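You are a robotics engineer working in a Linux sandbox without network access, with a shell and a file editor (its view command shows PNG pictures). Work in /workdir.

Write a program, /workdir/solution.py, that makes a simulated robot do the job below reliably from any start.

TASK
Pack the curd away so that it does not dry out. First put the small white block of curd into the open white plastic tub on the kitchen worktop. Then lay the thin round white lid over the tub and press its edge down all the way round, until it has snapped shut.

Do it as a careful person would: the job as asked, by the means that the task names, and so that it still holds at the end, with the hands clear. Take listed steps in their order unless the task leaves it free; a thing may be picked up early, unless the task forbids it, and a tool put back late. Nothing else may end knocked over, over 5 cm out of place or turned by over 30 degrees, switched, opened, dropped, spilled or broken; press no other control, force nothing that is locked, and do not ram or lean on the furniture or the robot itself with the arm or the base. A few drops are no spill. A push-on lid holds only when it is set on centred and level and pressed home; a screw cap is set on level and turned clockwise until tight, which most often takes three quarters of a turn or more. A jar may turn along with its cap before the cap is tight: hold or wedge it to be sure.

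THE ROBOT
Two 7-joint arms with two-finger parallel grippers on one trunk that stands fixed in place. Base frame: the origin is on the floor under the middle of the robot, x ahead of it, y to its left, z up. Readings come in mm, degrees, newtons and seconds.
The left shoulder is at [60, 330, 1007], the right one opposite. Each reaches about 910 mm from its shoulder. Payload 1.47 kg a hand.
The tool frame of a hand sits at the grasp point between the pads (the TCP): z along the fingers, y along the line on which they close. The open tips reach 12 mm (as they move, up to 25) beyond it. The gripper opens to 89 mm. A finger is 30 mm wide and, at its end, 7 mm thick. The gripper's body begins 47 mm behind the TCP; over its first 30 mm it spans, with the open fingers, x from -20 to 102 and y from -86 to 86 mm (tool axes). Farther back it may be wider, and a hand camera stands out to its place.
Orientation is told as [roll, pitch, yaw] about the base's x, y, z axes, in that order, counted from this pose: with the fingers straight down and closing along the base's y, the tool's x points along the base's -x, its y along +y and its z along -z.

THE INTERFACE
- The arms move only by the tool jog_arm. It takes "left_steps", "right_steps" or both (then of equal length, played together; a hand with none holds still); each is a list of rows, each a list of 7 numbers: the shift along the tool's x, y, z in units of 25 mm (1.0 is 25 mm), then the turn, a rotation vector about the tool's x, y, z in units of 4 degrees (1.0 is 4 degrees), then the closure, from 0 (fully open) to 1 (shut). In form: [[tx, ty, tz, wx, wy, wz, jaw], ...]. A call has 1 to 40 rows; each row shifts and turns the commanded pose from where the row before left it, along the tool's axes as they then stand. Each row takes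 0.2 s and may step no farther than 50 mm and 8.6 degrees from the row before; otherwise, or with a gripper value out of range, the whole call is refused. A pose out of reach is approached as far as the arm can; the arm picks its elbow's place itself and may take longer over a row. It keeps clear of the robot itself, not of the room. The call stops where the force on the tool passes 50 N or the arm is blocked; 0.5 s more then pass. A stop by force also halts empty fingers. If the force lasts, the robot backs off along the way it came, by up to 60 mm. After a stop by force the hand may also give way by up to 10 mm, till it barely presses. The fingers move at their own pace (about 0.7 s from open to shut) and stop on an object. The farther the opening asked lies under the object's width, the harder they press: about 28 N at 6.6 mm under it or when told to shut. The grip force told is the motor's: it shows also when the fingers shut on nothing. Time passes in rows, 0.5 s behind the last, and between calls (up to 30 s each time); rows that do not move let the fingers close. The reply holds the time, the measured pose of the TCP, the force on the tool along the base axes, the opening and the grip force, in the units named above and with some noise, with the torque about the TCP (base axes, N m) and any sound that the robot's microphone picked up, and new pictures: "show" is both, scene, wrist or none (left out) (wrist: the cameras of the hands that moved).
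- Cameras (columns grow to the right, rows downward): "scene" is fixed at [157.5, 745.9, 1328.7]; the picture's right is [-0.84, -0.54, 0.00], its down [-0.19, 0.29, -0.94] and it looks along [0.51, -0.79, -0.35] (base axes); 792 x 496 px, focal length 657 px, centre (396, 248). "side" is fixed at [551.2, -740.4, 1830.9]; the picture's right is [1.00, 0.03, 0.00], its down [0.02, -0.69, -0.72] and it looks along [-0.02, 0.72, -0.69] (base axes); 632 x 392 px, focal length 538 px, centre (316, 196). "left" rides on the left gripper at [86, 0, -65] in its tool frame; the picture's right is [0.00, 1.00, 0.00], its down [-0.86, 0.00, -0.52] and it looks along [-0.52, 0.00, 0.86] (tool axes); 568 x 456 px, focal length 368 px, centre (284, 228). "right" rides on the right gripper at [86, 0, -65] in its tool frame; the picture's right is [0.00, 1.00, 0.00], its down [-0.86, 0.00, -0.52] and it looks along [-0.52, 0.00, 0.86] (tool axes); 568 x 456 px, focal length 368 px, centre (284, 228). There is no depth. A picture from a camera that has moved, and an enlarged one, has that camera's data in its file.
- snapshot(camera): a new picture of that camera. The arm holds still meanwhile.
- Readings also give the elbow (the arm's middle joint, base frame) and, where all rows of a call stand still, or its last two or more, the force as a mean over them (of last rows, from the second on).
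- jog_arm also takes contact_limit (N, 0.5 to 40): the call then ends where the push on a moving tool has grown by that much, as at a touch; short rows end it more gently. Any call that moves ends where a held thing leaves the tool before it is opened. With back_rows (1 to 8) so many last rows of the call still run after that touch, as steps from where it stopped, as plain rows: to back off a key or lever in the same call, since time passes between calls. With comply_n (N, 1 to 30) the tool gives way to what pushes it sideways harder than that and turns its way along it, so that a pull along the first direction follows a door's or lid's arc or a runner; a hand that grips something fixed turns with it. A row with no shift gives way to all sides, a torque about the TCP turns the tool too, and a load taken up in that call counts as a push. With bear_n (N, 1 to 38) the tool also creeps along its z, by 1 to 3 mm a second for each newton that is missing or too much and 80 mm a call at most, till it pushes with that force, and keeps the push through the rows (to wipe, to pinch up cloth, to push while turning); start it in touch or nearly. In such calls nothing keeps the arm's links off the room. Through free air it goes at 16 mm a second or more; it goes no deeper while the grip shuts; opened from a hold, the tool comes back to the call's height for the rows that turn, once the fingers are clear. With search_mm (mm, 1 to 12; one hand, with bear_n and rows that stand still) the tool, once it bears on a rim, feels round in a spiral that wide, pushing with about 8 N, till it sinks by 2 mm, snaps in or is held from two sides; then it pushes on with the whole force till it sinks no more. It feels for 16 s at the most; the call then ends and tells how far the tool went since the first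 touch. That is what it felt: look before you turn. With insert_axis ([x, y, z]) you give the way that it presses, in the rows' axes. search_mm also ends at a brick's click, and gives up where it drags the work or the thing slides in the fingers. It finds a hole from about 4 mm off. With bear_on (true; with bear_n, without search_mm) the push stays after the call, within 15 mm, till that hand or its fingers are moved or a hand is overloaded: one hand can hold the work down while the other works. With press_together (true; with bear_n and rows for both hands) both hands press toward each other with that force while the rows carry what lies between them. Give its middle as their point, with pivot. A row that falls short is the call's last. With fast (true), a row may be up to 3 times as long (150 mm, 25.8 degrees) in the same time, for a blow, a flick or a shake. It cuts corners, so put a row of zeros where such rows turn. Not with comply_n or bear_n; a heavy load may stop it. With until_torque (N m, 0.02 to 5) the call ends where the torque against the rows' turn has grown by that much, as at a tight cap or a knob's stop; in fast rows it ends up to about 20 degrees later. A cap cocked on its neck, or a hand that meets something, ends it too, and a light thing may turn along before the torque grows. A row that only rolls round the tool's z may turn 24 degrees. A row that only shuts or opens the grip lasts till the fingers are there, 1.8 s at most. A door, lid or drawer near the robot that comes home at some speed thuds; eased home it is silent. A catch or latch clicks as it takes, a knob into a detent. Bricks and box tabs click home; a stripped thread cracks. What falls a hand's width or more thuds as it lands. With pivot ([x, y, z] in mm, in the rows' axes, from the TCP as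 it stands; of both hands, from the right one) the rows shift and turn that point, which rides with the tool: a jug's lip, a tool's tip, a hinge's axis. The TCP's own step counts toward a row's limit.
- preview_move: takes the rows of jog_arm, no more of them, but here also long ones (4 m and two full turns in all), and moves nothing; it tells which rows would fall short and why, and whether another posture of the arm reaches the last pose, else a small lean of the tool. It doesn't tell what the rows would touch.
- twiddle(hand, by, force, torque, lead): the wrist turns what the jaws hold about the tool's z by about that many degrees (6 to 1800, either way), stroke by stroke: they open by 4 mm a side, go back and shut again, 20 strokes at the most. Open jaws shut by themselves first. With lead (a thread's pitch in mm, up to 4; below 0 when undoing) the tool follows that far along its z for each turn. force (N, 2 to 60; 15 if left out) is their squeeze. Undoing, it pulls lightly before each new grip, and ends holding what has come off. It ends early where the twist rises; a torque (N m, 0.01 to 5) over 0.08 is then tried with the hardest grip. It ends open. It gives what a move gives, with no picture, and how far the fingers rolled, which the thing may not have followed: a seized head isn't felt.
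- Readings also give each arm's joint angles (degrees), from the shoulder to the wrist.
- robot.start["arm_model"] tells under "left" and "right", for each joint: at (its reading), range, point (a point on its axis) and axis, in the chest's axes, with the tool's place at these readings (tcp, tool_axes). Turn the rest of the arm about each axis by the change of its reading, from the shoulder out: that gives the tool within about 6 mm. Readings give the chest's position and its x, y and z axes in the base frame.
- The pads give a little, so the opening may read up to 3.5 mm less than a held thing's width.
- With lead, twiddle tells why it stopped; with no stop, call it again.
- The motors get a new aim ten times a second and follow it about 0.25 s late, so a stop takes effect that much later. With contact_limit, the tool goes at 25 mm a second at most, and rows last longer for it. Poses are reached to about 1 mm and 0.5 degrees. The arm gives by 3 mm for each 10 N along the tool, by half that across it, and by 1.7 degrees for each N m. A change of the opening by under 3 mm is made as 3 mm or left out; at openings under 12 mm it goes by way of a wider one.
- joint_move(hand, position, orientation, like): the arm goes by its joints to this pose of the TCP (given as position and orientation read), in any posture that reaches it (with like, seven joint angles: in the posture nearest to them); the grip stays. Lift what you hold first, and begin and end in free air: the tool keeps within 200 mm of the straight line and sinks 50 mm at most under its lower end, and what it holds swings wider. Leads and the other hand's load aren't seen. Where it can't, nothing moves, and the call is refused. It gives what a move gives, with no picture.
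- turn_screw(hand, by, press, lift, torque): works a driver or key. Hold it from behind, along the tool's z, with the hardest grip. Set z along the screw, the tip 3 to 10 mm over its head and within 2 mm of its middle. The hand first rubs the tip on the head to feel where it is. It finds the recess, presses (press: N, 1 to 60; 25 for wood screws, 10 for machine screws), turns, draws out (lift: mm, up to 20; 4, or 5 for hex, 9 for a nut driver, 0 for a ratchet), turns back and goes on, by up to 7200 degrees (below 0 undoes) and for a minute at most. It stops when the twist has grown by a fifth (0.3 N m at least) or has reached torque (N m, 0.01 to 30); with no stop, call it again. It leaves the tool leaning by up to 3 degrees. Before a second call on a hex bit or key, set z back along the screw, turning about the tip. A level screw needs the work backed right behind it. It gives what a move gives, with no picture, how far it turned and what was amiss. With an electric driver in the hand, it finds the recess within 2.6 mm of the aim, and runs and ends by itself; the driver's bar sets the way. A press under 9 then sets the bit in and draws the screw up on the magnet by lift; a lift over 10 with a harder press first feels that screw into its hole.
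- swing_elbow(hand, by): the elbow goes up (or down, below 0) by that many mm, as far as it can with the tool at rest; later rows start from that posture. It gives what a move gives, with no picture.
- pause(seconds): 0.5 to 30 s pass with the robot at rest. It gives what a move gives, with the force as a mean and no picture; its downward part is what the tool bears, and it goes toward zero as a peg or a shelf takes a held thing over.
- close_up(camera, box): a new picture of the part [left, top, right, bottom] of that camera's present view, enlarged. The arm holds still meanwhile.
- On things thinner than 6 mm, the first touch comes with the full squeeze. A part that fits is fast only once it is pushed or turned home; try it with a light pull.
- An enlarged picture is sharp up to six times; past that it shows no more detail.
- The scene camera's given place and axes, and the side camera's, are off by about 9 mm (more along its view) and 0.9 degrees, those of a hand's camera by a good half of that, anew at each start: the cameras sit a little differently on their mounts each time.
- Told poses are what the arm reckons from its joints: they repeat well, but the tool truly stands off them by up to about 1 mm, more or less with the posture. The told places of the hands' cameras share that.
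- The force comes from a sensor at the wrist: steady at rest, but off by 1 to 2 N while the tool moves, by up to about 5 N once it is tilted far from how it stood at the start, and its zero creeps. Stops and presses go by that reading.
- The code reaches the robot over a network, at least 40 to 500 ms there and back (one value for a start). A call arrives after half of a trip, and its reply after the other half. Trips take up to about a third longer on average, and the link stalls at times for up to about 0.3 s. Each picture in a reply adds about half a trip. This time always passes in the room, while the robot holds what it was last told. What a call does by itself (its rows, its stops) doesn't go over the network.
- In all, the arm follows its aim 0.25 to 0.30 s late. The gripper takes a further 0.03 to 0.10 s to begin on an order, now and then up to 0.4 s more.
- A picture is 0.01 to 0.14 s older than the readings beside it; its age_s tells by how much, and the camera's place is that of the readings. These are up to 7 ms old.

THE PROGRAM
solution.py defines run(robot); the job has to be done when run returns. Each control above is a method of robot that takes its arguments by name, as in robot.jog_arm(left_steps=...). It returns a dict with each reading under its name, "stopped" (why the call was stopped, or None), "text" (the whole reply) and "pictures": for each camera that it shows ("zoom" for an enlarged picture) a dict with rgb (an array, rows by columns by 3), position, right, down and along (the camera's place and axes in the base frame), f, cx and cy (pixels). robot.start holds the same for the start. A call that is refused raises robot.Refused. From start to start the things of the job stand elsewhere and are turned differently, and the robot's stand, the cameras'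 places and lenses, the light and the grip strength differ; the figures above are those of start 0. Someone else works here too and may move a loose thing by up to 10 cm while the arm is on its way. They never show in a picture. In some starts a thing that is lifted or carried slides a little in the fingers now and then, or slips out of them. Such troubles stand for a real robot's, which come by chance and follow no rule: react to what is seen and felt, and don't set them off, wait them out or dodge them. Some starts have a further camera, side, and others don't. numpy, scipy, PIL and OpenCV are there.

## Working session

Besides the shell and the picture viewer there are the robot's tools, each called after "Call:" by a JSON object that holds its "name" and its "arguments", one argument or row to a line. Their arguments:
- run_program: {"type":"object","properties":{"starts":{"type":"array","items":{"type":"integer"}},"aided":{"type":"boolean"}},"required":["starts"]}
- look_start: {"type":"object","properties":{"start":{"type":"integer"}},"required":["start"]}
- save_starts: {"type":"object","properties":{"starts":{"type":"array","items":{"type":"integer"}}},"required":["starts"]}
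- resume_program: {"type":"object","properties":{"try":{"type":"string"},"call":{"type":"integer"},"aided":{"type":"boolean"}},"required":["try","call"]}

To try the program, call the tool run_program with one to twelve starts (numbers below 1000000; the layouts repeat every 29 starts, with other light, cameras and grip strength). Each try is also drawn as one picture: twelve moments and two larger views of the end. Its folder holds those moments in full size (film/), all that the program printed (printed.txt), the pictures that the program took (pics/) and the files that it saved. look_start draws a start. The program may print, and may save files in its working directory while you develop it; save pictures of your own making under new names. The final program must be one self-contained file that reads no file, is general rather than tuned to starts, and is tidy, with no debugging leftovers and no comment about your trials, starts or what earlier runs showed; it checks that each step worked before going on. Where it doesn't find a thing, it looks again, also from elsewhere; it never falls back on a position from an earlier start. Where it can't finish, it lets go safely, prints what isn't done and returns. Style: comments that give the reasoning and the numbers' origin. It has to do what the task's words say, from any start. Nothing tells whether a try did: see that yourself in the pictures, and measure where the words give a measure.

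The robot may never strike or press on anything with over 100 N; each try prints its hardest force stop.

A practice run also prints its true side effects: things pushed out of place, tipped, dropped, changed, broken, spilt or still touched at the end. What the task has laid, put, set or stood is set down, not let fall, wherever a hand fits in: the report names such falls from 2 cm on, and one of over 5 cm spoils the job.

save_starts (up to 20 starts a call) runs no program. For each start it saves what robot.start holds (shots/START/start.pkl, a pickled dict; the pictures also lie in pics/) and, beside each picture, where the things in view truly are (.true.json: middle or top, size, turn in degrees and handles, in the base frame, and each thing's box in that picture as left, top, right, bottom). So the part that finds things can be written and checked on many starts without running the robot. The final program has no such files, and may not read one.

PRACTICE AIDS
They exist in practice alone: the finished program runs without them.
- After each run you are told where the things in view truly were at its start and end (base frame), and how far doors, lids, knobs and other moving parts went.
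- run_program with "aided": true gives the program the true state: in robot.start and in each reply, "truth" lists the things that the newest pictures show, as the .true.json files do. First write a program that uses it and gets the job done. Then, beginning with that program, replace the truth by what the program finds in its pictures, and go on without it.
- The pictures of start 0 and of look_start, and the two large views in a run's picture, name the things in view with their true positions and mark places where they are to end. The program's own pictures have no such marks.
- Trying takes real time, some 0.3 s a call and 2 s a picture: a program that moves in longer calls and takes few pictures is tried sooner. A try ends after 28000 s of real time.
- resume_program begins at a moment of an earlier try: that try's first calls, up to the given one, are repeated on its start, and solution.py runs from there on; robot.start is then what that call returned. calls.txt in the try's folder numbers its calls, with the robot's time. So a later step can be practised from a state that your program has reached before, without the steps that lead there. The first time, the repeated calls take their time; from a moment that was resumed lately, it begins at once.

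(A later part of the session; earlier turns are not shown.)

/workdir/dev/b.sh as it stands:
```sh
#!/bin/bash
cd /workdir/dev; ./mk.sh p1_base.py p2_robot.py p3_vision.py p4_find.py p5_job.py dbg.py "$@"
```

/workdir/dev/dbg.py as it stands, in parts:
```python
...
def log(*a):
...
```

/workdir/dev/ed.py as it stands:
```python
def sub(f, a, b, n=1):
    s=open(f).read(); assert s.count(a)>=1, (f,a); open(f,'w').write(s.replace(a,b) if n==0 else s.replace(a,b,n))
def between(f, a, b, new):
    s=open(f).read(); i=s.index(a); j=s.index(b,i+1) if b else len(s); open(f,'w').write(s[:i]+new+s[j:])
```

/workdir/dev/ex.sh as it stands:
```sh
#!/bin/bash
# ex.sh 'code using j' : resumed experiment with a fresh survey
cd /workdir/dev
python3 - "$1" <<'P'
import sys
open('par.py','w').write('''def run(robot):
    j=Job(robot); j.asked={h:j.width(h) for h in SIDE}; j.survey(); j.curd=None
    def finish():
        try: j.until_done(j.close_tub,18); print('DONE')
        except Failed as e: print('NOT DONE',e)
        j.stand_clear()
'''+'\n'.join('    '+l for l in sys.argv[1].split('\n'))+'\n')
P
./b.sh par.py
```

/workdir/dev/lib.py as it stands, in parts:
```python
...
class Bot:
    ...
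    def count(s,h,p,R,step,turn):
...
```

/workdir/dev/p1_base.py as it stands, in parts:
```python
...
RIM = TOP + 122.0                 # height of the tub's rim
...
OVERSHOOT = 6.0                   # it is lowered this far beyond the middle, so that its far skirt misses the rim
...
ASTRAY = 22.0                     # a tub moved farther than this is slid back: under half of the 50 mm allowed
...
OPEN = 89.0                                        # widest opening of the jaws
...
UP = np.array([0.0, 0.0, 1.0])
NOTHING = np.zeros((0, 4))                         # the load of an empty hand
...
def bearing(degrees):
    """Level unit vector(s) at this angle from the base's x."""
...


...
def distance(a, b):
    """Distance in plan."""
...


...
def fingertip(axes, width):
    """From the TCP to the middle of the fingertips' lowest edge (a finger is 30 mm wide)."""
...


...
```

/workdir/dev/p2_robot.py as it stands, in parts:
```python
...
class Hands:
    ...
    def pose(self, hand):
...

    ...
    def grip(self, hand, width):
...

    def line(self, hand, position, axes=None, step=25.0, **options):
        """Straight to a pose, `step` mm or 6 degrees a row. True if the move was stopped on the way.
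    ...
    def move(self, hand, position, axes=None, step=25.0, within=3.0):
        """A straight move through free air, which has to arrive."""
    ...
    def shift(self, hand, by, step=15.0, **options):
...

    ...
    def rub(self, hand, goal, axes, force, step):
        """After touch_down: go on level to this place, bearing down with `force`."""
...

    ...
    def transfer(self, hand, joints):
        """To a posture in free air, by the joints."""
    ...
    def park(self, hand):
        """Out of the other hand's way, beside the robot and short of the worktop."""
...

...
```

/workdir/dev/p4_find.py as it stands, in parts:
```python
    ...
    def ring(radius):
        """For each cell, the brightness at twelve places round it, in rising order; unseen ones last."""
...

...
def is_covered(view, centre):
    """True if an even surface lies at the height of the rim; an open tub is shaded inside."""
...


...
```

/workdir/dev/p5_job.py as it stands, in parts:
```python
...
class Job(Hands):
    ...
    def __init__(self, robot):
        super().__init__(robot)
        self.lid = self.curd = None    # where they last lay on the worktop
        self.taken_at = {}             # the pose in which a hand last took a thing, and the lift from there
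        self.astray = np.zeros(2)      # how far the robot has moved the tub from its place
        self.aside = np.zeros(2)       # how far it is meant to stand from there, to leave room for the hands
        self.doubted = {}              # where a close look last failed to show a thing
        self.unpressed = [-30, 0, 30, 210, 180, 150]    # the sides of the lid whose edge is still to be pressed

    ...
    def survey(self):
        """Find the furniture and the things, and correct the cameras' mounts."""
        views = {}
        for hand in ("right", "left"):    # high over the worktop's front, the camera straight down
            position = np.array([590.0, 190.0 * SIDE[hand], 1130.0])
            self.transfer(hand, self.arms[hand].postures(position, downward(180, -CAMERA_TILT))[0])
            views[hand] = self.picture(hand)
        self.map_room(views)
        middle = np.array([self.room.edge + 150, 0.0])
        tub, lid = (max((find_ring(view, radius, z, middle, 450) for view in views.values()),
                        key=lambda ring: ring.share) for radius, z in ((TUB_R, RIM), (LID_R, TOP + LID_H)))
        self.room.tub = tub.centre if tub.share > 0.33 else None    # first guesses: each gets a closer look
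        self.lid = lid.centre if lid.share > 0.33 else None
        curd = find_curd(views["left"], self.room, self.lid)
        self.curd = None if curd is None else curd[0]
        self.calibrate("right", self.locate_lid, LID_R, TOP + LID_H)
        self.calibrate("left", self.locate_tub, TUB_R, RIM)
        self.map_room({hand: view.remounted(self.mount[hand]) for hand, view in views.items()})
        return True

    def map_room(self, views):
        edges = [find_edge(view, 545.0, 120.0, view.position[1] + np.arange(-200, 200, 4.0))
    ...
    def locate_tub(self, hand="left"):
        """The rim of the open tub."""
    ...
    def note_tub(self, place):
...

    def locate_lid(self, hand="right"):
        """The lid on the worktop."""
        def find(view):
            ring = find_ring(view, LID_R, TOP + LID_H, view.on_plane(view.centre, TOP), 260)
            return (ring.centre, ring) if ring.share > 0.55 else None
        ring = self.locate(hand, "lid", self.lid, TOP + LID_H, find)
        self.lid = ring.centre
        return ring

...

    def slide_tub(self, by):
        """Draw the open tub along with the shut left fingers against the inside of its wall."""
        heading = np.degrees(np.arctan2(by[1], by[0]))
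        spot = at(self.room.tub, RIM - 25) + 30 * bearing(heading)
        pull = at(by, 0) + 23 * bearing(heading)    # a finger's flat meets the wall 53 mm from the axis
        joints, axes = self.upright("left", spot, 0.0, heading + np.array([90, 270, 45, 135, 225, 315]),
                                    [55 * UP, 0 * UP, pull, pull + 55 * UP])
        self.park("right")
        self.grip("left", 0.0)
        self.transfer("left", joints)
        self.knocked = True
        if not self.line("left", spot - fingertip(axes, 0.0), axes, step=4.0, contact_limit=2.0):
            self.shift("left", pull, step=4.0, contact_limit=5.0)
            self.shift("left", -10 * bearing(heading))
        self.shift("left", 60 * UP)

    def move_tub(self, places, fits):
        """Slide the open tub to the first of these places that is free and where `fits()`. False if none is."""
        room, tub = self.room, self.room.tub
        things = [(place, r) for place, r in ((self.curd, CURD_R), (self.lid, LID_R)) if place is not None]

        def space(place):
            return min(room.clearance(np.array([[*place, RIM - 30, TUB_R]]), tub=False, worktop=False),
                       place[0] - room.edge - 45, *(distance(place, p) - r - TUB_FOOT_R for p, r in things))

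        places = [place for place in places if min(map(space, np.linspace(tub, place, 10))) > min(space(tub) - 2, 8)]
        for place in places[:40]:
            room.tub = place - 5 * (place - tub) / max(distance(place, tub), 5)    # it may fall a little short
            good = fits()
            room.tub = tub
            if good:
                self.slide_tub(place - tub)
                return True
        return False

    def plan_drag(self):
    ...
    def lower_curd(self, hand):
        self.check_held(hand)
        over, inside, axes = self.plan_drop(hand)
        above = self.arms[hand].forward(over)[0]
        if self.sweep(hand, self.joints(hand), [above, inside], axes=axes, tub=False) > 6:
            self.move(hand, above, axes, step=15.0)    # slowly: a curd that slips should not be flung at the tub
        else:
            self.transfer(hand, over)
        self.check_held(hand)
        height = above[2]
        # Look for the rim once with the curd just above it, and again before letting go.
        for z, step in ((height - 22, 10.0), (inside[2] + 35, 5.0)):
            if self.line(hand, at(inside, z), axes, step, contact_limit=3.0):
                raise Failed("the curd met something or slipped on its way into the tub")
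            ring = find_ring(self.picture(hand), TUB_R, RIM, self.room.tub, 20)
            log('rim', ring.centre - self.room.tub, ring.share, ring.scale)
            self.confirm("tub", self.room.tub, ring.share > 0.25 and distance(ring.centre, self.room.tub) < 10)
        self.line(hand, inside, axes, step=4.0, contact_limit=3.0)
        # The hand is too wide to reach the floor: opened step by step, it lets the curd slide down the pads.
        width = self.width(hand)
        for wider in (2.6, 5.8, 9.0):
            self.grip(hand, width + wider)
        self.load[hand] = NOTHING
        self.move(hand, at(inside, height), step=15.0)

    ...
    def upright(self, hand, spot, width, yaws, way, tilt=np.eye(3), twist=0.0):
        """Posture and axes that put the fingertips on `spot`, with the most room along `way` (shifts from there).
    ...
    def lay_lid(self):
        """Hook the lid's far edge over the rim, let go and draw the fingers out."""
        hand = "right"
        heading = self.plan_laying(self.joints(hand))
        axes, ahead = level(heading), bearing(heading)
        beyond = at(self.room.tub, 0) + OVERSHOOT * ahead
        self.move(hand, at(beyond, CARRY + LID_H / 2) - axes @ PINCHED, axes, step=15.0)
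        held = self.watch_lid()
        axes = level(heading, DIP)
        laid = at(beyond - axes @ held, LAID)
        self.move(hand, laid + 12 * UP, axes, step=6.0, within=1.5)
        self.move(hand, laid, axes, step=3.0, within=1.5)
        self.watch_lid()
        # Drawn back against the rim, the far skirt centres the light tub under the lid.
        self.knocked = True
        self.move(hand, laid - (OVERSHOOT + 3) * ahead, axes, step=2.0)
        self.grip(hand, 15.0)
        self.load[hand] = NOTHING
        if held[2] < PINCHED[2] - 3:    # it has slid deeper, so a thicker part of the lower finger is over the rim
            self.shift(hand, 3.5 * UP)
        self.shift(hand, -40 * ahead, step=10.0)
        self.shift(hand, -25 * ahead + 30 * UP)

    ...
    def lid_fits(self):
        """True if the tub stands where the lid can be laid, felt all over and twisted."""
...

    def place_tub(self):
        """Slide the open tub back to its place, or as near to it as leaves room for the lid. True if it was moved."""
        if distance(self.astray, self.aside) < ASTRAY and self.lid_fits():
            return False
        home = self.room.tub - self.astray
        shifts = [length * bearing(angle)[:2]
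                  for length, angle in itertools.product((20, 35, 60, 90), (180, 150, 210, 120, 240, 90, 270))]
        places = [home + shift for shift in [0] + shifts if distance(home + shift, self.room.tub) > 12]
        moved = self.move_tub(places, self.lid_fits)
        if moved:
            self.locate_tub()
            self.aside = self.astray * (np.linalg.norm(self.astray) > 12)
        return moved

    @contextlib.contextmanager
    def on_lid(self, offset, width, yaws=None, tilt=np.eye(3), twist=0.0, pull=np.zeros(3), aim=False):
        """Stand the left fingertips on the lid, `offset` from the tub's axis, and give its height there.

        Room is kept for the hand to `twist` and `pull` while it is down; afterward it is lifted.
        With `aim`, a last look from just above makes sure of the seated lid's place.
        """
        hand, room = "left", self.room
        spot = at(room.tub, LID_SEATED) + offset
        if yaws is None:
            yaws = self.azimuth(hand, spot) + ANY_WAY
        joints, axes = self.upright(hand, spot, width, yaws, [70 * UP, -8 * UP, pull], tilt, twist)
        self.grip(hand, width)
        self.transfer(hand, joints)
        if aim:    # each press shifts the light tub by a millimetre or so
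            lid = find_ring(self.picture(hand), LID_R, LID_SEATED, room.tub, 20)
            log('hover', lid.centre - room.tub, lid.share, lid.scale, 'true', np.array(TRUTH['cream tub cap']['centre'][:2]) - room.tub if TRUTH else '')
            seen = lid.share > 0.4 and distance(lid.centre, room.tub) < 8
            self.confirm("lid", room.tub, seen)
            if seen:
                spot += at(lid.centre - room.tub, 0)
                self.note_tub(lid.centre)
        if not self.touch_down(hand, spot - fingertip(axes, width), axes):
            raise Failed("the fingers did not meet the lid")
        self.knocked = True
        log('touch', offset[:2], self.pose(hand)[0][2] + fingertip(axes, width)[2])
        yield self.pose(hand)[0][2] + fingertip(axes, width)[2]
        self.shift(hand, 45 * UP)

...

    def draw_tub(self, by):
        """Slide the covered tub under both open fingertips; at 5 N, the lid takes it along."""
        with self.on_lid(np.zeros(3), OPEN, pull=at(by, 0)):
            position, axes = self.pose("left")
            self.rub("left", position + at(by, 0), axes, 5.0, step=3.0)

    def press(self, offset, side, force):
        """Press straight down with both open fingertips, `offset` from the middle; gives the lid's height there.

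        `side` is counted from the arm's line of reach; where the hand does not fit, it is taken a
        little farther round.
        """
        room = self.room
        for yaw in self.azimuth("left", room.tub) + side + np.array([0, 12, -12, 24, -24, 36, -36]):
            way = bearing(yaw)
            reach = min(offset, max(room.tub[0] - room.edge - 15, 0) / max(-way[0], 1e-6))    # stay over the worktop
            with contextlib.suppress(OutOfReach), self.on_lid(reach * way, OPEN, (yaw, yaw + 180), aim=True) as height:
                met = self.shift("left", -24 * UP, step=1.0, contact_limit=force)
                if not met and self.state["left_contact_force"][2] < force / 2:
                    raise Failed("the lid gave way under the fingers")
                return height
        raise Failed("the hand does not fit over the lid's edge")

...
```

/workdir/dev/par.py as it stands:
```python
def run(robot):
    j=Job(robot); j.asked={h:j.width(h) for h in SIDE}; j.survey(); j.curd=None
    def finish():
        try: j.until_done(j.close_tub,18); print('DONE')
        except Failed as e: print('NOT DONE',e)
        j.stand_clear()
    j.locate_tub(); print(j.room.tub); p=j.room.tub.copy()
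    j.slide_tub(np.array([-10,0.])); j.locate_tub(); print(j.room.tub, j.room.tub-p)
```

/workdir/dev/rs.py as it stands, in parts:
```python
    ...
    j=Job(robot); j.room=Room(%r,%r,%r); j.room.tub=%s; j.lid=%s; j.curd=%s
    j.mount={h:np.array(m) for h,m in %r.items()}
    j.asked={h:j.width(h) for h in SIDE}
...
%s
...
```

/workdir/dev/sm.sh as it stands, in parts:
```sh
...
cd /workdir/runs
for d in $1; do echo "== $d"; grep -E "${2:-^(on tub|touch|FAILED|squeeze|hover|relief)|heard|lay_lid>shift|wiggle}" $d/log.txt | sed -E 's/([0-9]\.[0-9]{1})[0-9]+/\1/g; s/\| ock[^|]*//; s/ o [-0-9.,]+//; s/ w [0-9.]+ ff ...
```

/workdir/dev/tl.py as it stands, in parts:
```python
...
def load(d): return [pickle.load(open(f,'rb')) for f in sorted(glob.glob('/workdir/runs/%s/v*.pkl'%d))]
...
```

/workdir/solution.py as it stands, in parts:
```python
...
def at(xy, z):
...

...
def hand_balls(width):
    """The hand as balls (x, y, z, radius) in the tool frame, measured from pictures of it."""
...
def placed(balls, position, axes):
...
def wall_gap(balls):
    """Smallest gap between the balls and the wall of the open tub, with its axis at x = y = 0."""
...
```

Call:
{"name": "resume_program", "arguments": {
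  "try": "073_start3015",
  "call": 68
}}

```text
start 3015: the program ran to its end; ended at 182 s after 33 calls; force stops 0; side effects: none; picture: runs/078_start3015/film.png
truly, at the start (base frame, mm): curd block middle [742.0, 340.0, 850.0], turned -165.0 degrees; cream tub middle [664.0, 207.0, 891.0], turned -168.0 degrees; honey jar lid middle [610.0, 587.0, 936.0], turned -120.0 degrees
truly, at the end (base frame, mm): curd block middle [675.0, 277.0, 854.0], turned -61.0 degrees; cheese tub top [667.0, 289.0, 834.0], turned -169.0 degrees; cream tub middle [667.0, 289.0, 891.0], turned -169.0 degrees; stereo tuning knob middle [777.0, 272.0, 1020.0], turned to 0.0 degrees (shut 0.0, open 270.0); stereo volume knob middle [778.0, 367.0, 1020.0], turned to 0.0 degrees (shut 0.0, open 240.0); stereo power knob middle [777.0, 462.0, 1020.0], turned to 0.0 degrees (shut 0.0, open 70.0); far cassette flap middle [781.0, 302.0, 911.0], turned to -0.0 degrees (shut 0.0, open 38.0); glue bottle middle [880.0, 417.0, 1215.0], turned 180.0 degrees; near cassette flap middle [781.0, 432.0, 911.0], turned to -0.0 degrees (shut 0.0, open 38.0); stereo middle [919.0, 367.0, 998.0], turned -90.0 degrees; honey jar lid middle [610.0, 587.0, 936.0], turned -120.0 degrees; honey jar middle [610.0, 587.0, 883.0], turned -120.0 degrees; middle kitchen drawer middle [708.0, 160.0, 725.0], slid to 0.0 (shut 0.0, open 343.0)
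truly, parts that move: stereo tuning knob turns from 0 (shut) to 270 (open) degrees: 0 at the start, 0 to 0 on the way, 0 at the end; stereo volume knob turns from 0 (shut) to 240 (open) degrees: 0 at the start, 0 to 0 on the way, 0 at the end; stereo power knob turns from 0 (shut) to 70 (open) degrees: 0 at the start, 0 to 0 on the way, 0 at the end; far cassette flap turns from 0 (shut) to 38 (open) degrees: -0 at the start, -0 to -0 on the way, -0 at the end; near cassette flap turns from 0 (shut) to 38 (open) degrees: -0 at the start, -0 to -0 on the way, -0 at the end; middle kitchen drawer slides from 0 (shut) to 343 (open) mm: 0 at the start, 0 to 0 on the way, 0 at the end; far kitchen drawer slides from 0 (shut) to 343 (open) mm: 0 at the start, 0 to 0 on the way, 0 at the end; near kitchen drawer slides from 0 (shut) to 343 (open) mm: 0 at the start, 0 to 0 on the way, 0 at the end
[683.32281656 292.82848485]
[666.06267826 289.24768495] [-17.2601383   -3.58079991]
```

```bash
cd /workdir; for r in 076 077 078; do grep "slide_tub" runs/${r}_start3015/log.txt | cut -c1-130; echo; done; grep -l slide_tub runs/0[4-7]*/log.txt; for f in $(grep -l slide_tub runs/0[5-7]*/log.txt | grep -v 3015); do echo $f; grep "slide_tub>\(line\|shift\)" $f | cut -c1-230 | sed 's/| ock[^|]*//; s/| cap.*//'; done
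```

```text
25 run>slide_tub>grip l t162 p 645.4,292.0,1132.3 o -0.1,31.3,176.4 F -0.1,-0.4,1.0 w 0.0 ff 13.8  | 
26 run>slide_tub>transfer l t166 p 683.1,254.4,1008.7 o 0.1,-7.8,-58.0 F -0.1,-0.1,0.4 w 0.0 ff 14.0  | 
27 run>slide_tub>line l t170 p 683.4,253.9,953.2 o -0.2,-8.2,-58.0 F 0.0,-0.3,0.5 w 0.0 ff 13.0  | 
28 slide_tub>shift>line l t176 p 659.1,144.5,954.0 o -0.2,-8.2,-58.1 F 0.1,-0.1,0.4 w 0.0 ff 13.7  | 
29 slide_tub>shift>line l t177 p 661.3,154.2,954.1 o -0.2,-8.2,-57.6 F 0.0,-0.3,0.6 w 0.0 ff 12.9  | 
30 slide_tub>shift>line l t179 p 661.0,154.7,1013.3 o -0.1,-8.2,-57.6 F 0.0,-0.2,0.4 w 0.0 ff 13.0  | 

25 run>slide_tub>grip l t164 p 644.2,291.7,1131.8 o -0.2,31.3,176.0 F 0.2,-0.6,0.8 w 0.0 ff 13.7  | 
26 run>slide_tub>transfer l t166 p 653.1,281.4,1007.6 o 0.1,-8.2,-89.9 F -0.3,0.0,0.3 w 0.0 ff 13.3  | 
27 run>slide_tub>line l t170 p 655.3,280.9,953.1 o 0.0,-7.7,-90.0 F 0.2,0.1,0.4 w 0.0 ff 13.6  | 
28 slide_tub>shift>line l t174 p 596.7,281.1,953.4 o 0.0,-7.7,-90.0 F 0.1,-0.2,0.4 w 0.0 ff 12.5  | 
29 slide_tub>shift>line l t176 p 606.5,281.0,953.4 o 0.0,-7.7,-90.0 F -0.2,-0.3,0.5 w 0.0 ff 13.6  | 
30 slide_tub>shift>line l t177 p 606.7,281.4,1013.6 o 0.0,-7.7,-90.0 F -0.1,-0.3,0.7 w 0.0 ff 13.3  | 

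25 run>slide_tub>grip l t164 p 645.0,291.5,1132.0 o -0.2,31.3,176.1 F 0.1,-0.6,0.8 w 0.0 ff 13.2  | 
26 run>slide_tub>transfer l t167 p 653.3,281.3,1008.1 o 0.1,-8.0,-89.9 F 0.0,0.0,0.4 w 0.0 ff 14.0  | 
27 run>slide_tub>line l t171 p 653.4,281.7,952.7 o 0.2,-8.0,-90.0 F 0.1,-0.4,0.7 w 0.0 ff 13.7  | 
28 slide_tub>shift>line l t174 p 619.9,282.5,952.8 o 0.2,-8.0,-90.0 F 0.6,-0.2,0.3 w 0.0 ff 13.5  | 
29 slide_tub>shift>line l t175 p 629.7,282.2,952.8 o 0.1,-8.0,-89.9 F -0.1,-0.1,0.5 w 0.0 ff 12.8  | 
30 slide_tub>shift>line l t177 p 629.6,281.8,1013.5 o 0.2,-8.0,-90.0 F 0.1,-0.1,0.3 w 0.0 ff 13.1  | 

runs/044_start20/log.txt
runs/057_start13/log.txt
runs/060_start1/log.txt
runs/062_start1006/log.txt
runs/065_start1024/log.txt
runs/076_start3015/log.txt
runs/077_start3015/log.txt
runs/078_start3015/log.txt
runs/057_start13/log.txt
937 move_tub>slide_tub>line l t1620 p 666.1,152.3,952.9 o -0.1,8.0,-176.8 F 0.1,-0.1,1.4 w 0.0 ff 22.9  | tub 652.0,181.0,891.0 t0 y66.0 
938 slide_tub>shift>line l t1626 p 671.5,59.3,952.8 o -0.1,8.0,-176.8 F 0.6,0.5,1.1 w 0.0 ff 22.5  | tub 672.0,108.0,891.0 t0 y50.0 
939 slide_tub>shift>line l t1627 p 670.9,68.0,953.0 o -0.1,8.0,-176.8 F 0.3,0.0,0.9 w 0.0 ff 22.4  | tub 672.0,108.0,891.0 t0 y50.0 
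940 slide_tub>shift>line l t1629 p 670.7,68.6,1013.1 o -0.1,8.0,-176.8 F 0.0,0.2,0.9 w 0.0 ff 22.9  | tub 672.0,108.0,891.0 t0 y50.0 
runs/060_start1/log.txt
114 move_tub>slide_tub>line l t238 p 612.3,-5.9,954.4 o -0.2,16.0,125.7 F -0.9,0.0,0.0 w 0.0 ff 21.5  | tub 577.0,6.0,891.0 t0 y-149.0 
115 slide_tub>shift>line l t244 p 699.1,-20.9,953.1 o 0.1,16.3,125.7 F -1.5,0.4,0.4 w 0.0 ff 21.7  | tub 656.0,-19.0,891.0 t0 y-144.0 
116 slide_tub>shift>line l t245 p 690.0,-19.2,952.7 o 0.1,16.3,125.7 F -0.8,0.0,0.3 w 0.0 ff 21.2  | tub 656.0,-19.0,891.0 t0 y-144.0 
117 slide_tub>shift>line l t247 p 689.4,-19.1,1013.1 o 0.1,16.3,125.7 F -0.8,0.1,0.1 w 0.0 ff 21.2  | tub 656.0,-19.0,891.0 t0 y-144.0 
runs/062_start1006/log.txt
62 move_tub>slide_tub>line l t120 p 795.2,142.8,955.3 o -0.1,-24.1,-44.7 F -0.1,-0.4,0.3 w 0.0 ff 18.9  | tub 821.0,145.0,891.0 t0 y-117.0 
63 slide_tub>shift>line l t123 p 752.4,141.8,955.9 o -0.1,-24.1,-44.7 F 0.3,-0.7,0.4 w 0.0 ff 18.3  | tub 800.0,145.0,891.0 t0 y-116.0 
64 slide_tub>shift>line l t125 p 762.0,140.5,955.2 o -0.1,-24.1,-44.7 F -0.3,-0.5,0.1 w 0.0 ff 18.5  | tub 800.0,145.0,891.0 t0 y-116.0 
65 slide_tub>shift>line l t128 p 762.2,141.1,1015.2 o -0.1,-24.1,-44.7 F -0.2,-0.3,-0.1 w 0.0 ff 18.8  | tub 800.0,145.0,891.0 t0 y-116.0 
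runs/065_start1024/log.txt
256 move_tub>slide_tub>line l t380 p 614.5,83.5,952.9 o 0.1,-7.6,42.4 F 0.5,-0.2,0.3 w 0.0 ff 20.3  | tub 585.0,97.0,891.0 t0 y8.0 
257 slide_tub>shift>line l t383 p 649.0,46.6,953.4 o 0.1,-7.6,42.4 F 0.6,0.0,0.5 w 0.0 ff 20.4  | tub 612.0,77.0,891.0 t0 y6.0 
258 slide_tub>shift>line l t384 p 641.5,54.2,952.9 o 0.1,-7.6,42.4 F 0.1,-0.8,0.2 w 0.0 ff 20.1  | tub 612.0,77.0,891.0 t0 y6.0 
259 slide_tub>shift>line l t386 p 641.7,54.2,1012.9 o 0.1,-7.6,42.4 F 0.5,-0.3,0.4 w 0.0 ff 19.8  | tub 612.0,77.0,891.0 t0 y6.0 
```

```bash
cd /workdir/dev; cat > /tmp/m.py <<'E'
import sys,numpy as np,itertools
sys.path.insert(0,'/workdir')
import solution as S
from scipy.spatial.transform import Rotation as R
for p,o,e,tub,moved in [((683.4,253.9,953.2),(-0.2,-8.2,-58.0),(659.1,144.5),(685,293),106.4),((655.3,280.9,953.1),(0,-7.7,-90),(596.7,281.1),(685,293),40.6),((653.4,281.7,952.7),(0.2,-8,-90),(619.9,282.5),(685,293),18.4),
  ((612.3,-5.9,954.4),(-.2,16,125.7),(699.1,-20.9),(577,6),83),((795.2,142.8,955.3),(-.1,-24.1,-44.7),(752.4,141.8),(821,145),21),((614.5,83.5,952.9),(.1,-7.6,42.4),(649,46.6),(585,97),33.6),((666.1,152.3,952.9),(-.1,8,-176.8),(671.5,59.3),(652,181),75.7)]:
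    axes=R.from_euler('xyz',o,degrees=True).as_matrix()@S.DOWN
    d=np.array(e)-p[:2]; L=np.linalg.norm(d); way=np.r_[d/L,0]
    balls=S.placed(S.hand_balls(0.0),np.array(p)-S.at(tub,0),axes)
    slack=next(k for k in itertools.count() if S.wall_gap(balls+k*np.r_[way,0])<0)
    print(slack, round(L-moved,1))
E
python3 /tmp/m.py
```

```text
7 5.7
19 18.0
17 15.1
8 5.1
23 21.8
18 16.9
19 17.5
```

```bash
cd /workdir/dev; mkdir -p old; cp p*.py old/; grep -n "knocked\|astray\|aside\b\|ASTRAY\|note_tub" p1_base.py p2_robot.py p5_job.py dbg.py drop.py | grep -v "lean, \|aside \* \|abs(aside)"; cat drop.py
```

```text
p1_base.py:42:ASTRAY = 22.0                     # a tub moved farther than this is slid back: under half of the 50 mm allowed
p2_robot.py:16:        self.knocked = False                                      # the robot may have moved the tub since the last look
p2_robot.py:48:                self.load[hand], self.knocked = NOTHING, True
p2_robot.py:170:                aside = arm.solve(np.array([min(position[0], x), position[1], max(position[2], z)]), axes, q)
p2_robot.py:171:                if aside is not None:
p2_robot.py:172:                    yield tuple(aside)
p5_job.py:10:        self.astray = np.zeros(2)      # how far the robot has moved the tub from its place
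p5_job.py:11:        self.aside = np.zeros(2)       # how far it is meant to stand from there, to leave room for the hands
p5_job.py:95:        self.note_tub(ring.centre)
p5_job.py:98:    def note_tub(self, place):
p5_job.py:99:        if self.knocked:    # otherwise someone else has moved it, and it may stay there
p5_job.py:100:            self.astray += place - self.room.tub
p5_job.py:101:        self.room.tub, self.knocked = place, False
p5_job.py:144:        self.note_tub(foot.centre if foot.share > 0.22 else lid.centre)
p5_job.py:224:        self.knocked = True
p5_job.py:263:        """Where no grasp fits: slide the tub aside by as little as makes room, or drag the curd out of its nook."""
p5_job.py:326:            position = at([aside, 0] - balls[:, :2].mean(0), RIM + 60)
p5_job.py:376:        log('relief', floor_relief(ring.view, ring.centre), is_covered(ring.view, ring.centre), self.astray)
p5_job.py:537:        self.knocked = True
p5_job.py:580:        if distance(self.astray, self.aside) < ASTRAY and self.lid_fits():
p5_job.py:582:        home = self.room.tub - self.astray
p5_job.py:589:            self.aside = self.astray * (np.linalg.norm(self.astray) > 12)
p5_job.py:613:                self.note_tub(lid.centre)
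p5_job.py:616:        self.knocked = True
p5_job.py:685:        self.aside *= 20 / max(np.linalg.norm(self.aside), 20)    # the room for the hands is no longer needed
p5_job.py:690:            self.draw_lid_aside()
p5_job.py:698:        log('astray', self.astray, self.aside)
p5_job.py:706:        elif distance(self.astray, self.aside) > ASTRAY and distance(lid, self.room.tub) < 15:
p5_job.py:707:            self.draw_tub(self.aside - self.astray)
p5_job.py:714:    def draw_lid_aside(self):
drop.py:14:    self.load['right'], self.knocked = NOTHING, True
_lay = Job.lay_lid
_DROP = [1]
def _dropping(self):
    if not _DROP[0]: return _lay(self)
    _DROP[0] = 0
    rng = np.random.default_rng(int(self.robot.start['pictures']['left']['rgb'].sum()))
    f = rng.uniform(0.35, 0.95)
    heading = self.plan_laying(self.joints('right')); axes = level(heading)
    goal = at(self.room.tub, CARRY + LID_H / 2) - axes @ PINCHED
    p, now = self.pose('right'); axes = now @ turn(f * turn_between(now, axes))
    self.move('right', p + f * (goal - p), axes, step=15.0)
    log('DROP', f, distance(self.pose('right')[0] + axes @ PINCHED, self.room.tub))
    self.grip('right', 30.0); self.grip('right', 0.0)
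    self.load['right'], self.knocked = NOTHING, True
    self.call('pause', seconds=1.0)
    raise Failed('dropped on purpose')
Job.lay_lid = _dropping
_until = Job.until_done
Job.until_done = lambda self, step, tries: _until(self, step, min(tries, 9))
```

```bash
cd /workdir/dev; cat > /tmp/x.py <<'E'
from ed import *
sub('p1_base.py', "ASTRAY = 22.0                     # a tub moved farther than this is slid back: under half of the 50 mm allowed",
 "ASTRAY = 22.0                     # a tub farther than this from its place is slid back: under half of the 50 allowed")
sub('p2_robot.py', """        self.knocked = False                                      # the robot may have moved the tub since the last look
""", "")
sub('p2_robot.py', "self.load[hand], self.knocked = NOTHING, True", "self.load[hand] = NOTHING")
sub('drop.py', "self.load['right'], self.knocked = NOTHING, True", "self.load['right'] = NOTHING")
f='p5_job.py'
between(f, "        self.astray = np.zeros(2)", "        self.doubted", """        self.home = None               # where the tub stood at first; it goes back there, whoever has moved it
        self.berth = None              # where it is meant to stand now: at home, or aside to leave room for the hands
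""")
sub(f, """for hand, view in views.items()})
        return True
""", """for hand, view in views.items()})
        self.home = self.berth = self.locate_tub().centre
        return True
""")
between(f, "        self.note_tub(ring.centre)", "    def locate_lid", """        self.room.tub = ring.centre
        return ring

""")
sub(f, "        self.note_tub(foot.centre if foot.share > 0.22 else lid.centre)", "        self.room.tub = foot.centre if foot.share > 0.22 else lid.centre")
between(f, "    def slide_tub(", "    def move_tub(", '''    def slide_tub(self, by):
        """Draw the open tub along with the shut left fingers against the inside of its wall."""
        heading = np.degrees(np.arctan2(by[1], by[0]))
        ahead = bearing(heading)
        spot = at(self.room.tub, RIM - 25) + 25 * ahead
        pull = at(by, 0) + 28 * ahead    # at the most: a finger's flat meets the wall 53 mm from the axis
        joints, axes = self.upright("left", spot, 0.0, heading + np.array([90, 270, 45, 135, 225, 315]),
                                    [55 * UP, 0 * UP, pull, pull + 55 * UP])
        inside = spot - fingertip(axes, 0.0)
        balls = placed(hand_balls(0.0), inside - at(self.room.tub, 0), axes)
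        slack = next(free for free in itertools.count() if wall_gap(balls + np.r_[free * ahead, 0]) < 0)
        self.park("right")
        self.grip("left", 0.0)
        self.transfer("left", joints)
        if not self.line("left", inside, axes, step=4.0, contact_limit=2.0):
            self.shift("left", at(by, 0) + slack * ahead, step=4.0, contact_limit=5.0)
            self.shift("left", -10 * ahead)
        self.shift("left", 60 * UP)

''')
sub(f, """            if good:
                self.slide_tub(place - tub)
                return True
""", """            if good:
                with contextlib.suppress(OutOfReach):
                    self.slide_tub(place - tub)
                    return True
""")
sub(f, ", is_covered(ring.view, ring.centre), self.astray)", ", is_covered(ring.view, ring.centre), self.room.tub - self.home)")
sub(f, """        self.knocked = True
        self.move(hand, laid - (OVERSHOOT""", """        self.move(hand, laid - (OVERSHOOT""")
between(f, "    def place_tub(", "    @contextlib.contextmanager", '''    def place_tub(self):
        """Slide the open tub back home, or as near to there as leaves room for the lid. True if it was moved."""
        if distance(self.room.tub, self.berth) < ASTRAY and self.lid_fits():
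            return False
        places = [self.home] + [self.home + length * bearing(angle)[:2] for length, angle in itertools.product(
            (20, 35, 60, 90), (180, 150, 210, 120, 240, 90, 270))]
        moved = self.move_tub([place for place in places if distance(place, self.room.tub) > 12], self.lid_fits)
        if moved:
            self.locate_tub()
            self.berth = self.room.tub if distance(self.room.tub, self.home) > 12 else self.home
        return moved

''')
sub(f, "                self.note_tub(lid.centre)", "                room.tub = lid.centre")
sub(f, """        self.knocked = True
        log('touch'""", """        log('touch'""")
between(f, "    def draw_tub(", "    def press(", '''    def draw_tub(self):
        """Slide the covered tub to its berth under both open fingertips; at 5 N, the lid takes it along."""
        pull = at(self.berth - self.room.tub, 0)
        try:
            with self.on_lid(np.zeros(3), OPEN, pull=pull):
                position, axes = self.pose("left")
                self.rub("left", position + pull, axes, 5.0, step=3.0)
        except OutOfReach as failed:    # it can still be shut where it stands
            print(f"The tub stays {distance(self.room.tub, self.home):.0f} mm from where it stood: {failed}.")
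            self.berth = self.room.tub

''')
sub(f, "        self.aside *= 20 / max(np.linalg.norm(self.aside), 20)    # the room for the hands is no longer needed\n",
"""        # The room for the hands is no longer needed.
        self.berth = self.home + (self.berth - self.home) * 20 / max(distance(self.berth, self.home), 20)
""")
sub(f, "log('astray', self.astray, self.aside)", "log('astray', self.room.tub - self.home, self.berth - self.home)")
sub(f, """        elif distance(self.astray, self.aside) > ASTRAY and distance(lid, self.room.tub) < 15:
            self.draw_tub(self.aside - self.astray)
""", """        elif distance(self.room.tub, self.berth) > ASTRAY and distance(lid, self.room.tub) < 15:
            self.draw_tub()
""")
sub('rs.py', "    j.mount={h", "    j.home=j.berth=j.room.tub; j.mount={h")
E
PYTHONPATH=. python3 /tmp/x.py; grep -n "knocked\|astray\|note_tub" p?_*.py; ./b.sh
cat > /tmp/j.py <<'E'
import glob,re,numpy as np
for f in sorted(glob.glob('/workdir/runs/0[4-7]*/log.txt')):
    last={}
    for l in open(f):
        w=l.split()
        if len(w)<3 or not w[0].isdigit(): continue
        for n,x,y,z in re.findall(r'(ock|tub|cap) ([\d.-]+),([\d.-]+),([\d.-]+)',l):
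            p=np.array([x,y,z],float)
            if n in last and np.hypot(*(p-last[n])[:2])>30 and abs(p[2]-last[n][2])<1.5 and p[2]<895 and not any(k in w[1] for k in('rub','slide_tub','make_way')):
                print(f.split('/')[3],w[0],w[1],n,last[n][:2],p[:2],round(np.hypot(*(p-last[n])[:2])))
            last[n]=p
E
python3 /tmp/j.py
```

```text
p5_job.py:700:        log('astray', self.room.tub - self.home, self.berth - self.home)
052_start15 11 <module>>run>line tub [633.  80.] [593.  76.] 40
052_start15 13 <module>>run>line ock [782.  66.] [738.  69.] 44
052_start15 14 <module>>run>line ock [738.  69.] [777.  64.] 39
052_start15 76 <module>>run>line ock [717.  34.] [761.  21.] 46
052_start15 77 <module>>run>line ock [761.  21.] [715.  27.] 46
052_start15 78 <module>>run>line ock [715.  27.] [764.  22.] 49
056_start13 91 take_curd>move>line ock [557. 356.] [619. 330.] 67
057_start13 32 pinch_lid>move>line cap [ 557. -183.] [ 607. -182.] 50
057_start13 402 pinch_lid>move>line cap [ 563. -194.] [ 613. -195.] 50
057_start13 919 lay_lid>move>line ock [638. 112.] [638. 180.] 68
057_start13 919 lay_lid>move>line tub [656. 111.] [656. 182.] 71
059_start13 32 pinch_lid>move>line cap [ 560. -183.] [ 610. -182.] 50
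059_start13 80 pinch_lid>move>line cap [ 558. -229.] [ 608. -230.] 50
060_start1 105 lay_lid>shift>line ock [631.  -2.] [594.   3.] 37
060_start1 105 lay_lid>shift>line tub [635.  -3.] [599.   1.] 36
060_start1 152 pinch_lid>move>line cap [ 558. -176.] [ 609. -176.] 51
060_start11 29 take_curd>move>line ock [654. 239.] [668. 189.] 52
060_start11 107 pinch_lid>move>line cap [ 561. -204.] [ 610. -205.] 49
060_start12 36 pack_curd>take_curd>transfer ock [585. 365.] [653. 314.] 85
060_start12 102 pinch_lid>move>line cap [564. -99.] [ 615. -100.] 51
060_start13 102 pinch_lid>move>line cap [ 561. -207.] [ 611. -209.] 50
060_start5 92 pinch_lid>move>line cap [ 560. -207.] [ 611. -207.] 51
060_start6 86 pinch_lid>move>line cap [563. -98.] [613. -99.] 50
060_start7 82 pinch_lid>move>line cap [ 561. -150.] [ 611. -150.] 50
060_start8 29 pack_curd>take_curd>transfer ock [677. 315.] [627. 352.] 62
060_start9 91 pinch_lid>move>line cap [ 560. -149.] [ 612. -148.] 52
061_start16 96 pinch_lid>move>line cap [ 612. -207.] [ 662. -207.] 50
061_start17 28 pack_curd>take_curd>transfer ock [719. 370.] [709. 283.] 88
061_start17 91 pinch_lid>move>line cap [ 562. -149.] [ 612. -148.] 50
061_start18 82 pinch_lid>move>line cap [ 560. -148.] [ 612. -148.] 52
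061_start19 29 pack_curd>take_curd>transfer ock [682. 324.] [624. 318.] 58
061_start19 94 pinch_lid>move>line cap [ 562. -150.] [ 613. -148.] 51
061_start22 29 take_curd>move>line ock [604. 265.] [617. 194.] 72
061_start22 104 pinch_lid>move>line cap [ 557. -254.] [ 606. -255.] 49
061_start25 29 pack_curd>take_curd>transfer ock [749. 269.] [710. 293.] 46
061_start25 30 take_curd>move>line ock [710. 293.] [684. 309.] 31
061_start25 136 pinch_lid>move>line cap [ 608. -206.] [ 658. -206.] 50
061_start26 81 pinch_lid>move>line cap [ 565. -149.] [ 614. -150.] 49
061_start28 81 pinch_lid>move>line cap [ 557. -150.] [ 608. -150.] 51
062_start1001 92 pinch_lid>move>line cap [ 558. -207.] [ 609. -208.] 51
062_start1002 91 pinch_lid>move>line cap [ 609. -206.] [ 659. -206.] 50
062_start1003 39 take_curd>move>line ock [719. 370.] [664. 331.] 67
062_start1003 103 pinch_lid>move>line cap [ 557. -150.] [ 607. -150.] 50
062_start1005 82 pinch_lid>move>line cap [ 559. -150.] [ 610. -150.] 51
062_start1006 97 pinch_lid>move>line cap [612. -98.] [663. -98.] 51
062_start1007 29 take_curd>move>line ock [638. 276.] [583. 288.] 56
062_start1007 114 pinch_lid>move>line cap [ 562. -151.] [ 613. -152.] 51
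062_start1009 29 take_curd>move>line ock [554. 315.] [612. 293.] 62
062_start1010 28 pack_curd>take_curd>transfer ock [695. 307.] [634. 340.] 69
062_start1010 124 pinch_lid>move>line cap [ 562. -149.] [ 612. -149.] 50
062_start1011 120 pinch_lid>move>line cap [ 608. -207.] [ 659. -208.] 51
062_start1012 77 pinch_lid>move>line cap [ 562. -148.] [ 612. -149.] 50
063_start2001 49 pinch_lid>move>line cap [563. -98.] [614. -96.] 51
063_start2002 59 pinch_lid>move>line cap [ 557. -205.] [ 608. -206.] 51
063_start2003 49 pinch_lid>move>line cap [ 564. -150.] [ 615. -149.] 51
063_start2004 49 pinch_lid>move>line cap [611. -99.] [662. -98.] 51
063_start2005 58 lay_lid>shift>line tub [597. 158.] [560. 157.] 37
063_start2006 59 pinch_lid>move>line cap [ 561. -208.] [ 610. -207.] 49
064_start2005 49 pinch_lid>move>line cap [561. -97.] [611. -98.] 50
064_start2006 59 pinch_lid>move>line cap [ 560. -207.] [ 610. -207.] 50
064_start2007 59 pinch_lid>move>line cap [555. -98.] [606. -97.] 51
064_start2008 49 pinch_lid>move>line cap [ 560. -150.] [ 610. -149.] 50
064_start2009 49 pinch_lid>move>line cap [ 558. -149.] [ 610. -149.] 52
065_start1013 81 pinch_lid>move>line cap [ 613. -149.] [ 662. -152.] 49
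065_start1015 80 pinch_lid>move>line cap [562. -99.] [612. -98.] 50
065_start1016 29 pack_curd>take_curd>transfer ock [745. 194.] [688. 180.] 59
065_start1016 103 pinch_lid>move>line cap [ 559. -207.] [ 609. -206.] 50
065_start1017 90 pinch_lid>move>line cap [ 562. -149.] [ 613. -148.] 51
065_start1018 87 pinch_lid>move>line cap [614. -99.] [ 665. -100.] 51
065_start1019 29 take_curd>move>line ock [648. 327.] [618. 390.] 70
065_start1019 115 pinch_lid>move>line cap [562. -98.] [612. -99.] 50
065_start1020 30 pack_curd>take_curd>transfer ock [820.  85.] [888.  91.] 68
065_start1021 29 pack_curd>take_curd>transfer ock [701. 295.] [741. 235.] 72
065_start1022 41 lower_curd>move>line tub [612.  57.] [664.  -6.] 82
065_start1022 100 pinch_lid>move>line cap [ 558. -157.] [ 608. -158.] 50
065_start1023 30 take_curd>move>line ock [677. 315.] [609. 315.] 68
065_start1023 94 pinch_lid>move>line cap [ 563. -151.] [ 614. -151.] 51
065_start1024 29 pack_curd>take_curd>transfer ock [791.  43.] [709.  -8.] 97
069_start3001 49 pack_curd>take_curd>transfer ock [646. 121.] [722. 125.] 76
069_start3001 126 pinch_lid>move>line cap [ 559. -206.] [ 609. -206.] 50
071_start1021 106 pinch_lid>move>line cap [563. -98.] [614. -99.] 51
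071_start1024 93 pinch_lid>move>line cap [ 563. -149.] [ 612. -148.] 49
071_start1025 51 pack_curd>lower_curd>line tub [747. -57.] [720.  11.] 73
071_start1025 113 pinch_lid>move>line cap [ 606. -304.] [ 656. -304.] 50
071_start1027 110 pinch_lid>move>line cap [561. -98.] [612. -99.] 51
071_start1028 111 pinch_lid>move>line cap [ 560. -207.] [ 610. -206.] 50
071_start1029 29 take_curd>move>line ock [628. 113.] [693. 111.] 65
071_start1030 91 pinch_lid>move>line cap [ 559. -207.] [ 608. -208.] 49
071_start1031 92 pinch_lid>move>line cap [ 608. -205.] [ 658. -205.] 50
071_start1032 85 pinch_lid>move>line cap [ 561. -149.] [ 611. -149.] 50
071_start1033 83 pinch_lid>move>line cap [ 561. -150.] [ 611. -150.] 50
071_start1034 82 pinch_lid>move>line cap [ 561. -150.] [ 612. -150.] 51
072_start2011 93 pinch_lid>move>line cap [ 614. -304.] [ 665. -305.] 51
072_start2011 132 pinch_lid>move>line cap [ 606. -252.] [ 657. -250.] 51
072_start2012 102 pinch_lid>move>line cap [ 557. -206.] [ 609. -206.] 52
072_start2012 141 pinch_lid>move>line cap [ 555. -149.] [ 605. -149.] 50
072_start2013 80 pinch_lid>move>line cap [ 561. -101.] [ 613. -100.] 52
072_start2013 119 pinch_lid>move>line cap [557. -54.] [606. -52.] 49
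072_start2014 99 pinch_lid>move>line cap [ 562. -210.] [ 611. -211.] 49
072_start2015 90 pinch_lid>move>line cap [ 560. -208.] [ 610. -208.] 50
072_start2015 129 pinch_lid>move>line cap [ 562. -234.] [ 612. -234.] 50
072_start2016 131 pinch_lid>move>line cap [ 557. -107.] [ 607. -106.] 50
072_start2017 95 pinch_lid>move>line cap [ 610. -208.] [ 660. -209.] 50
072_start2018 80 pinch_lid>move>line cap [ 563. -151.] [ 614. -150.] 51
072_start2018 127 pinch_lid>move>line cap [ 556. -162.] [ 606. -161.] 50
```

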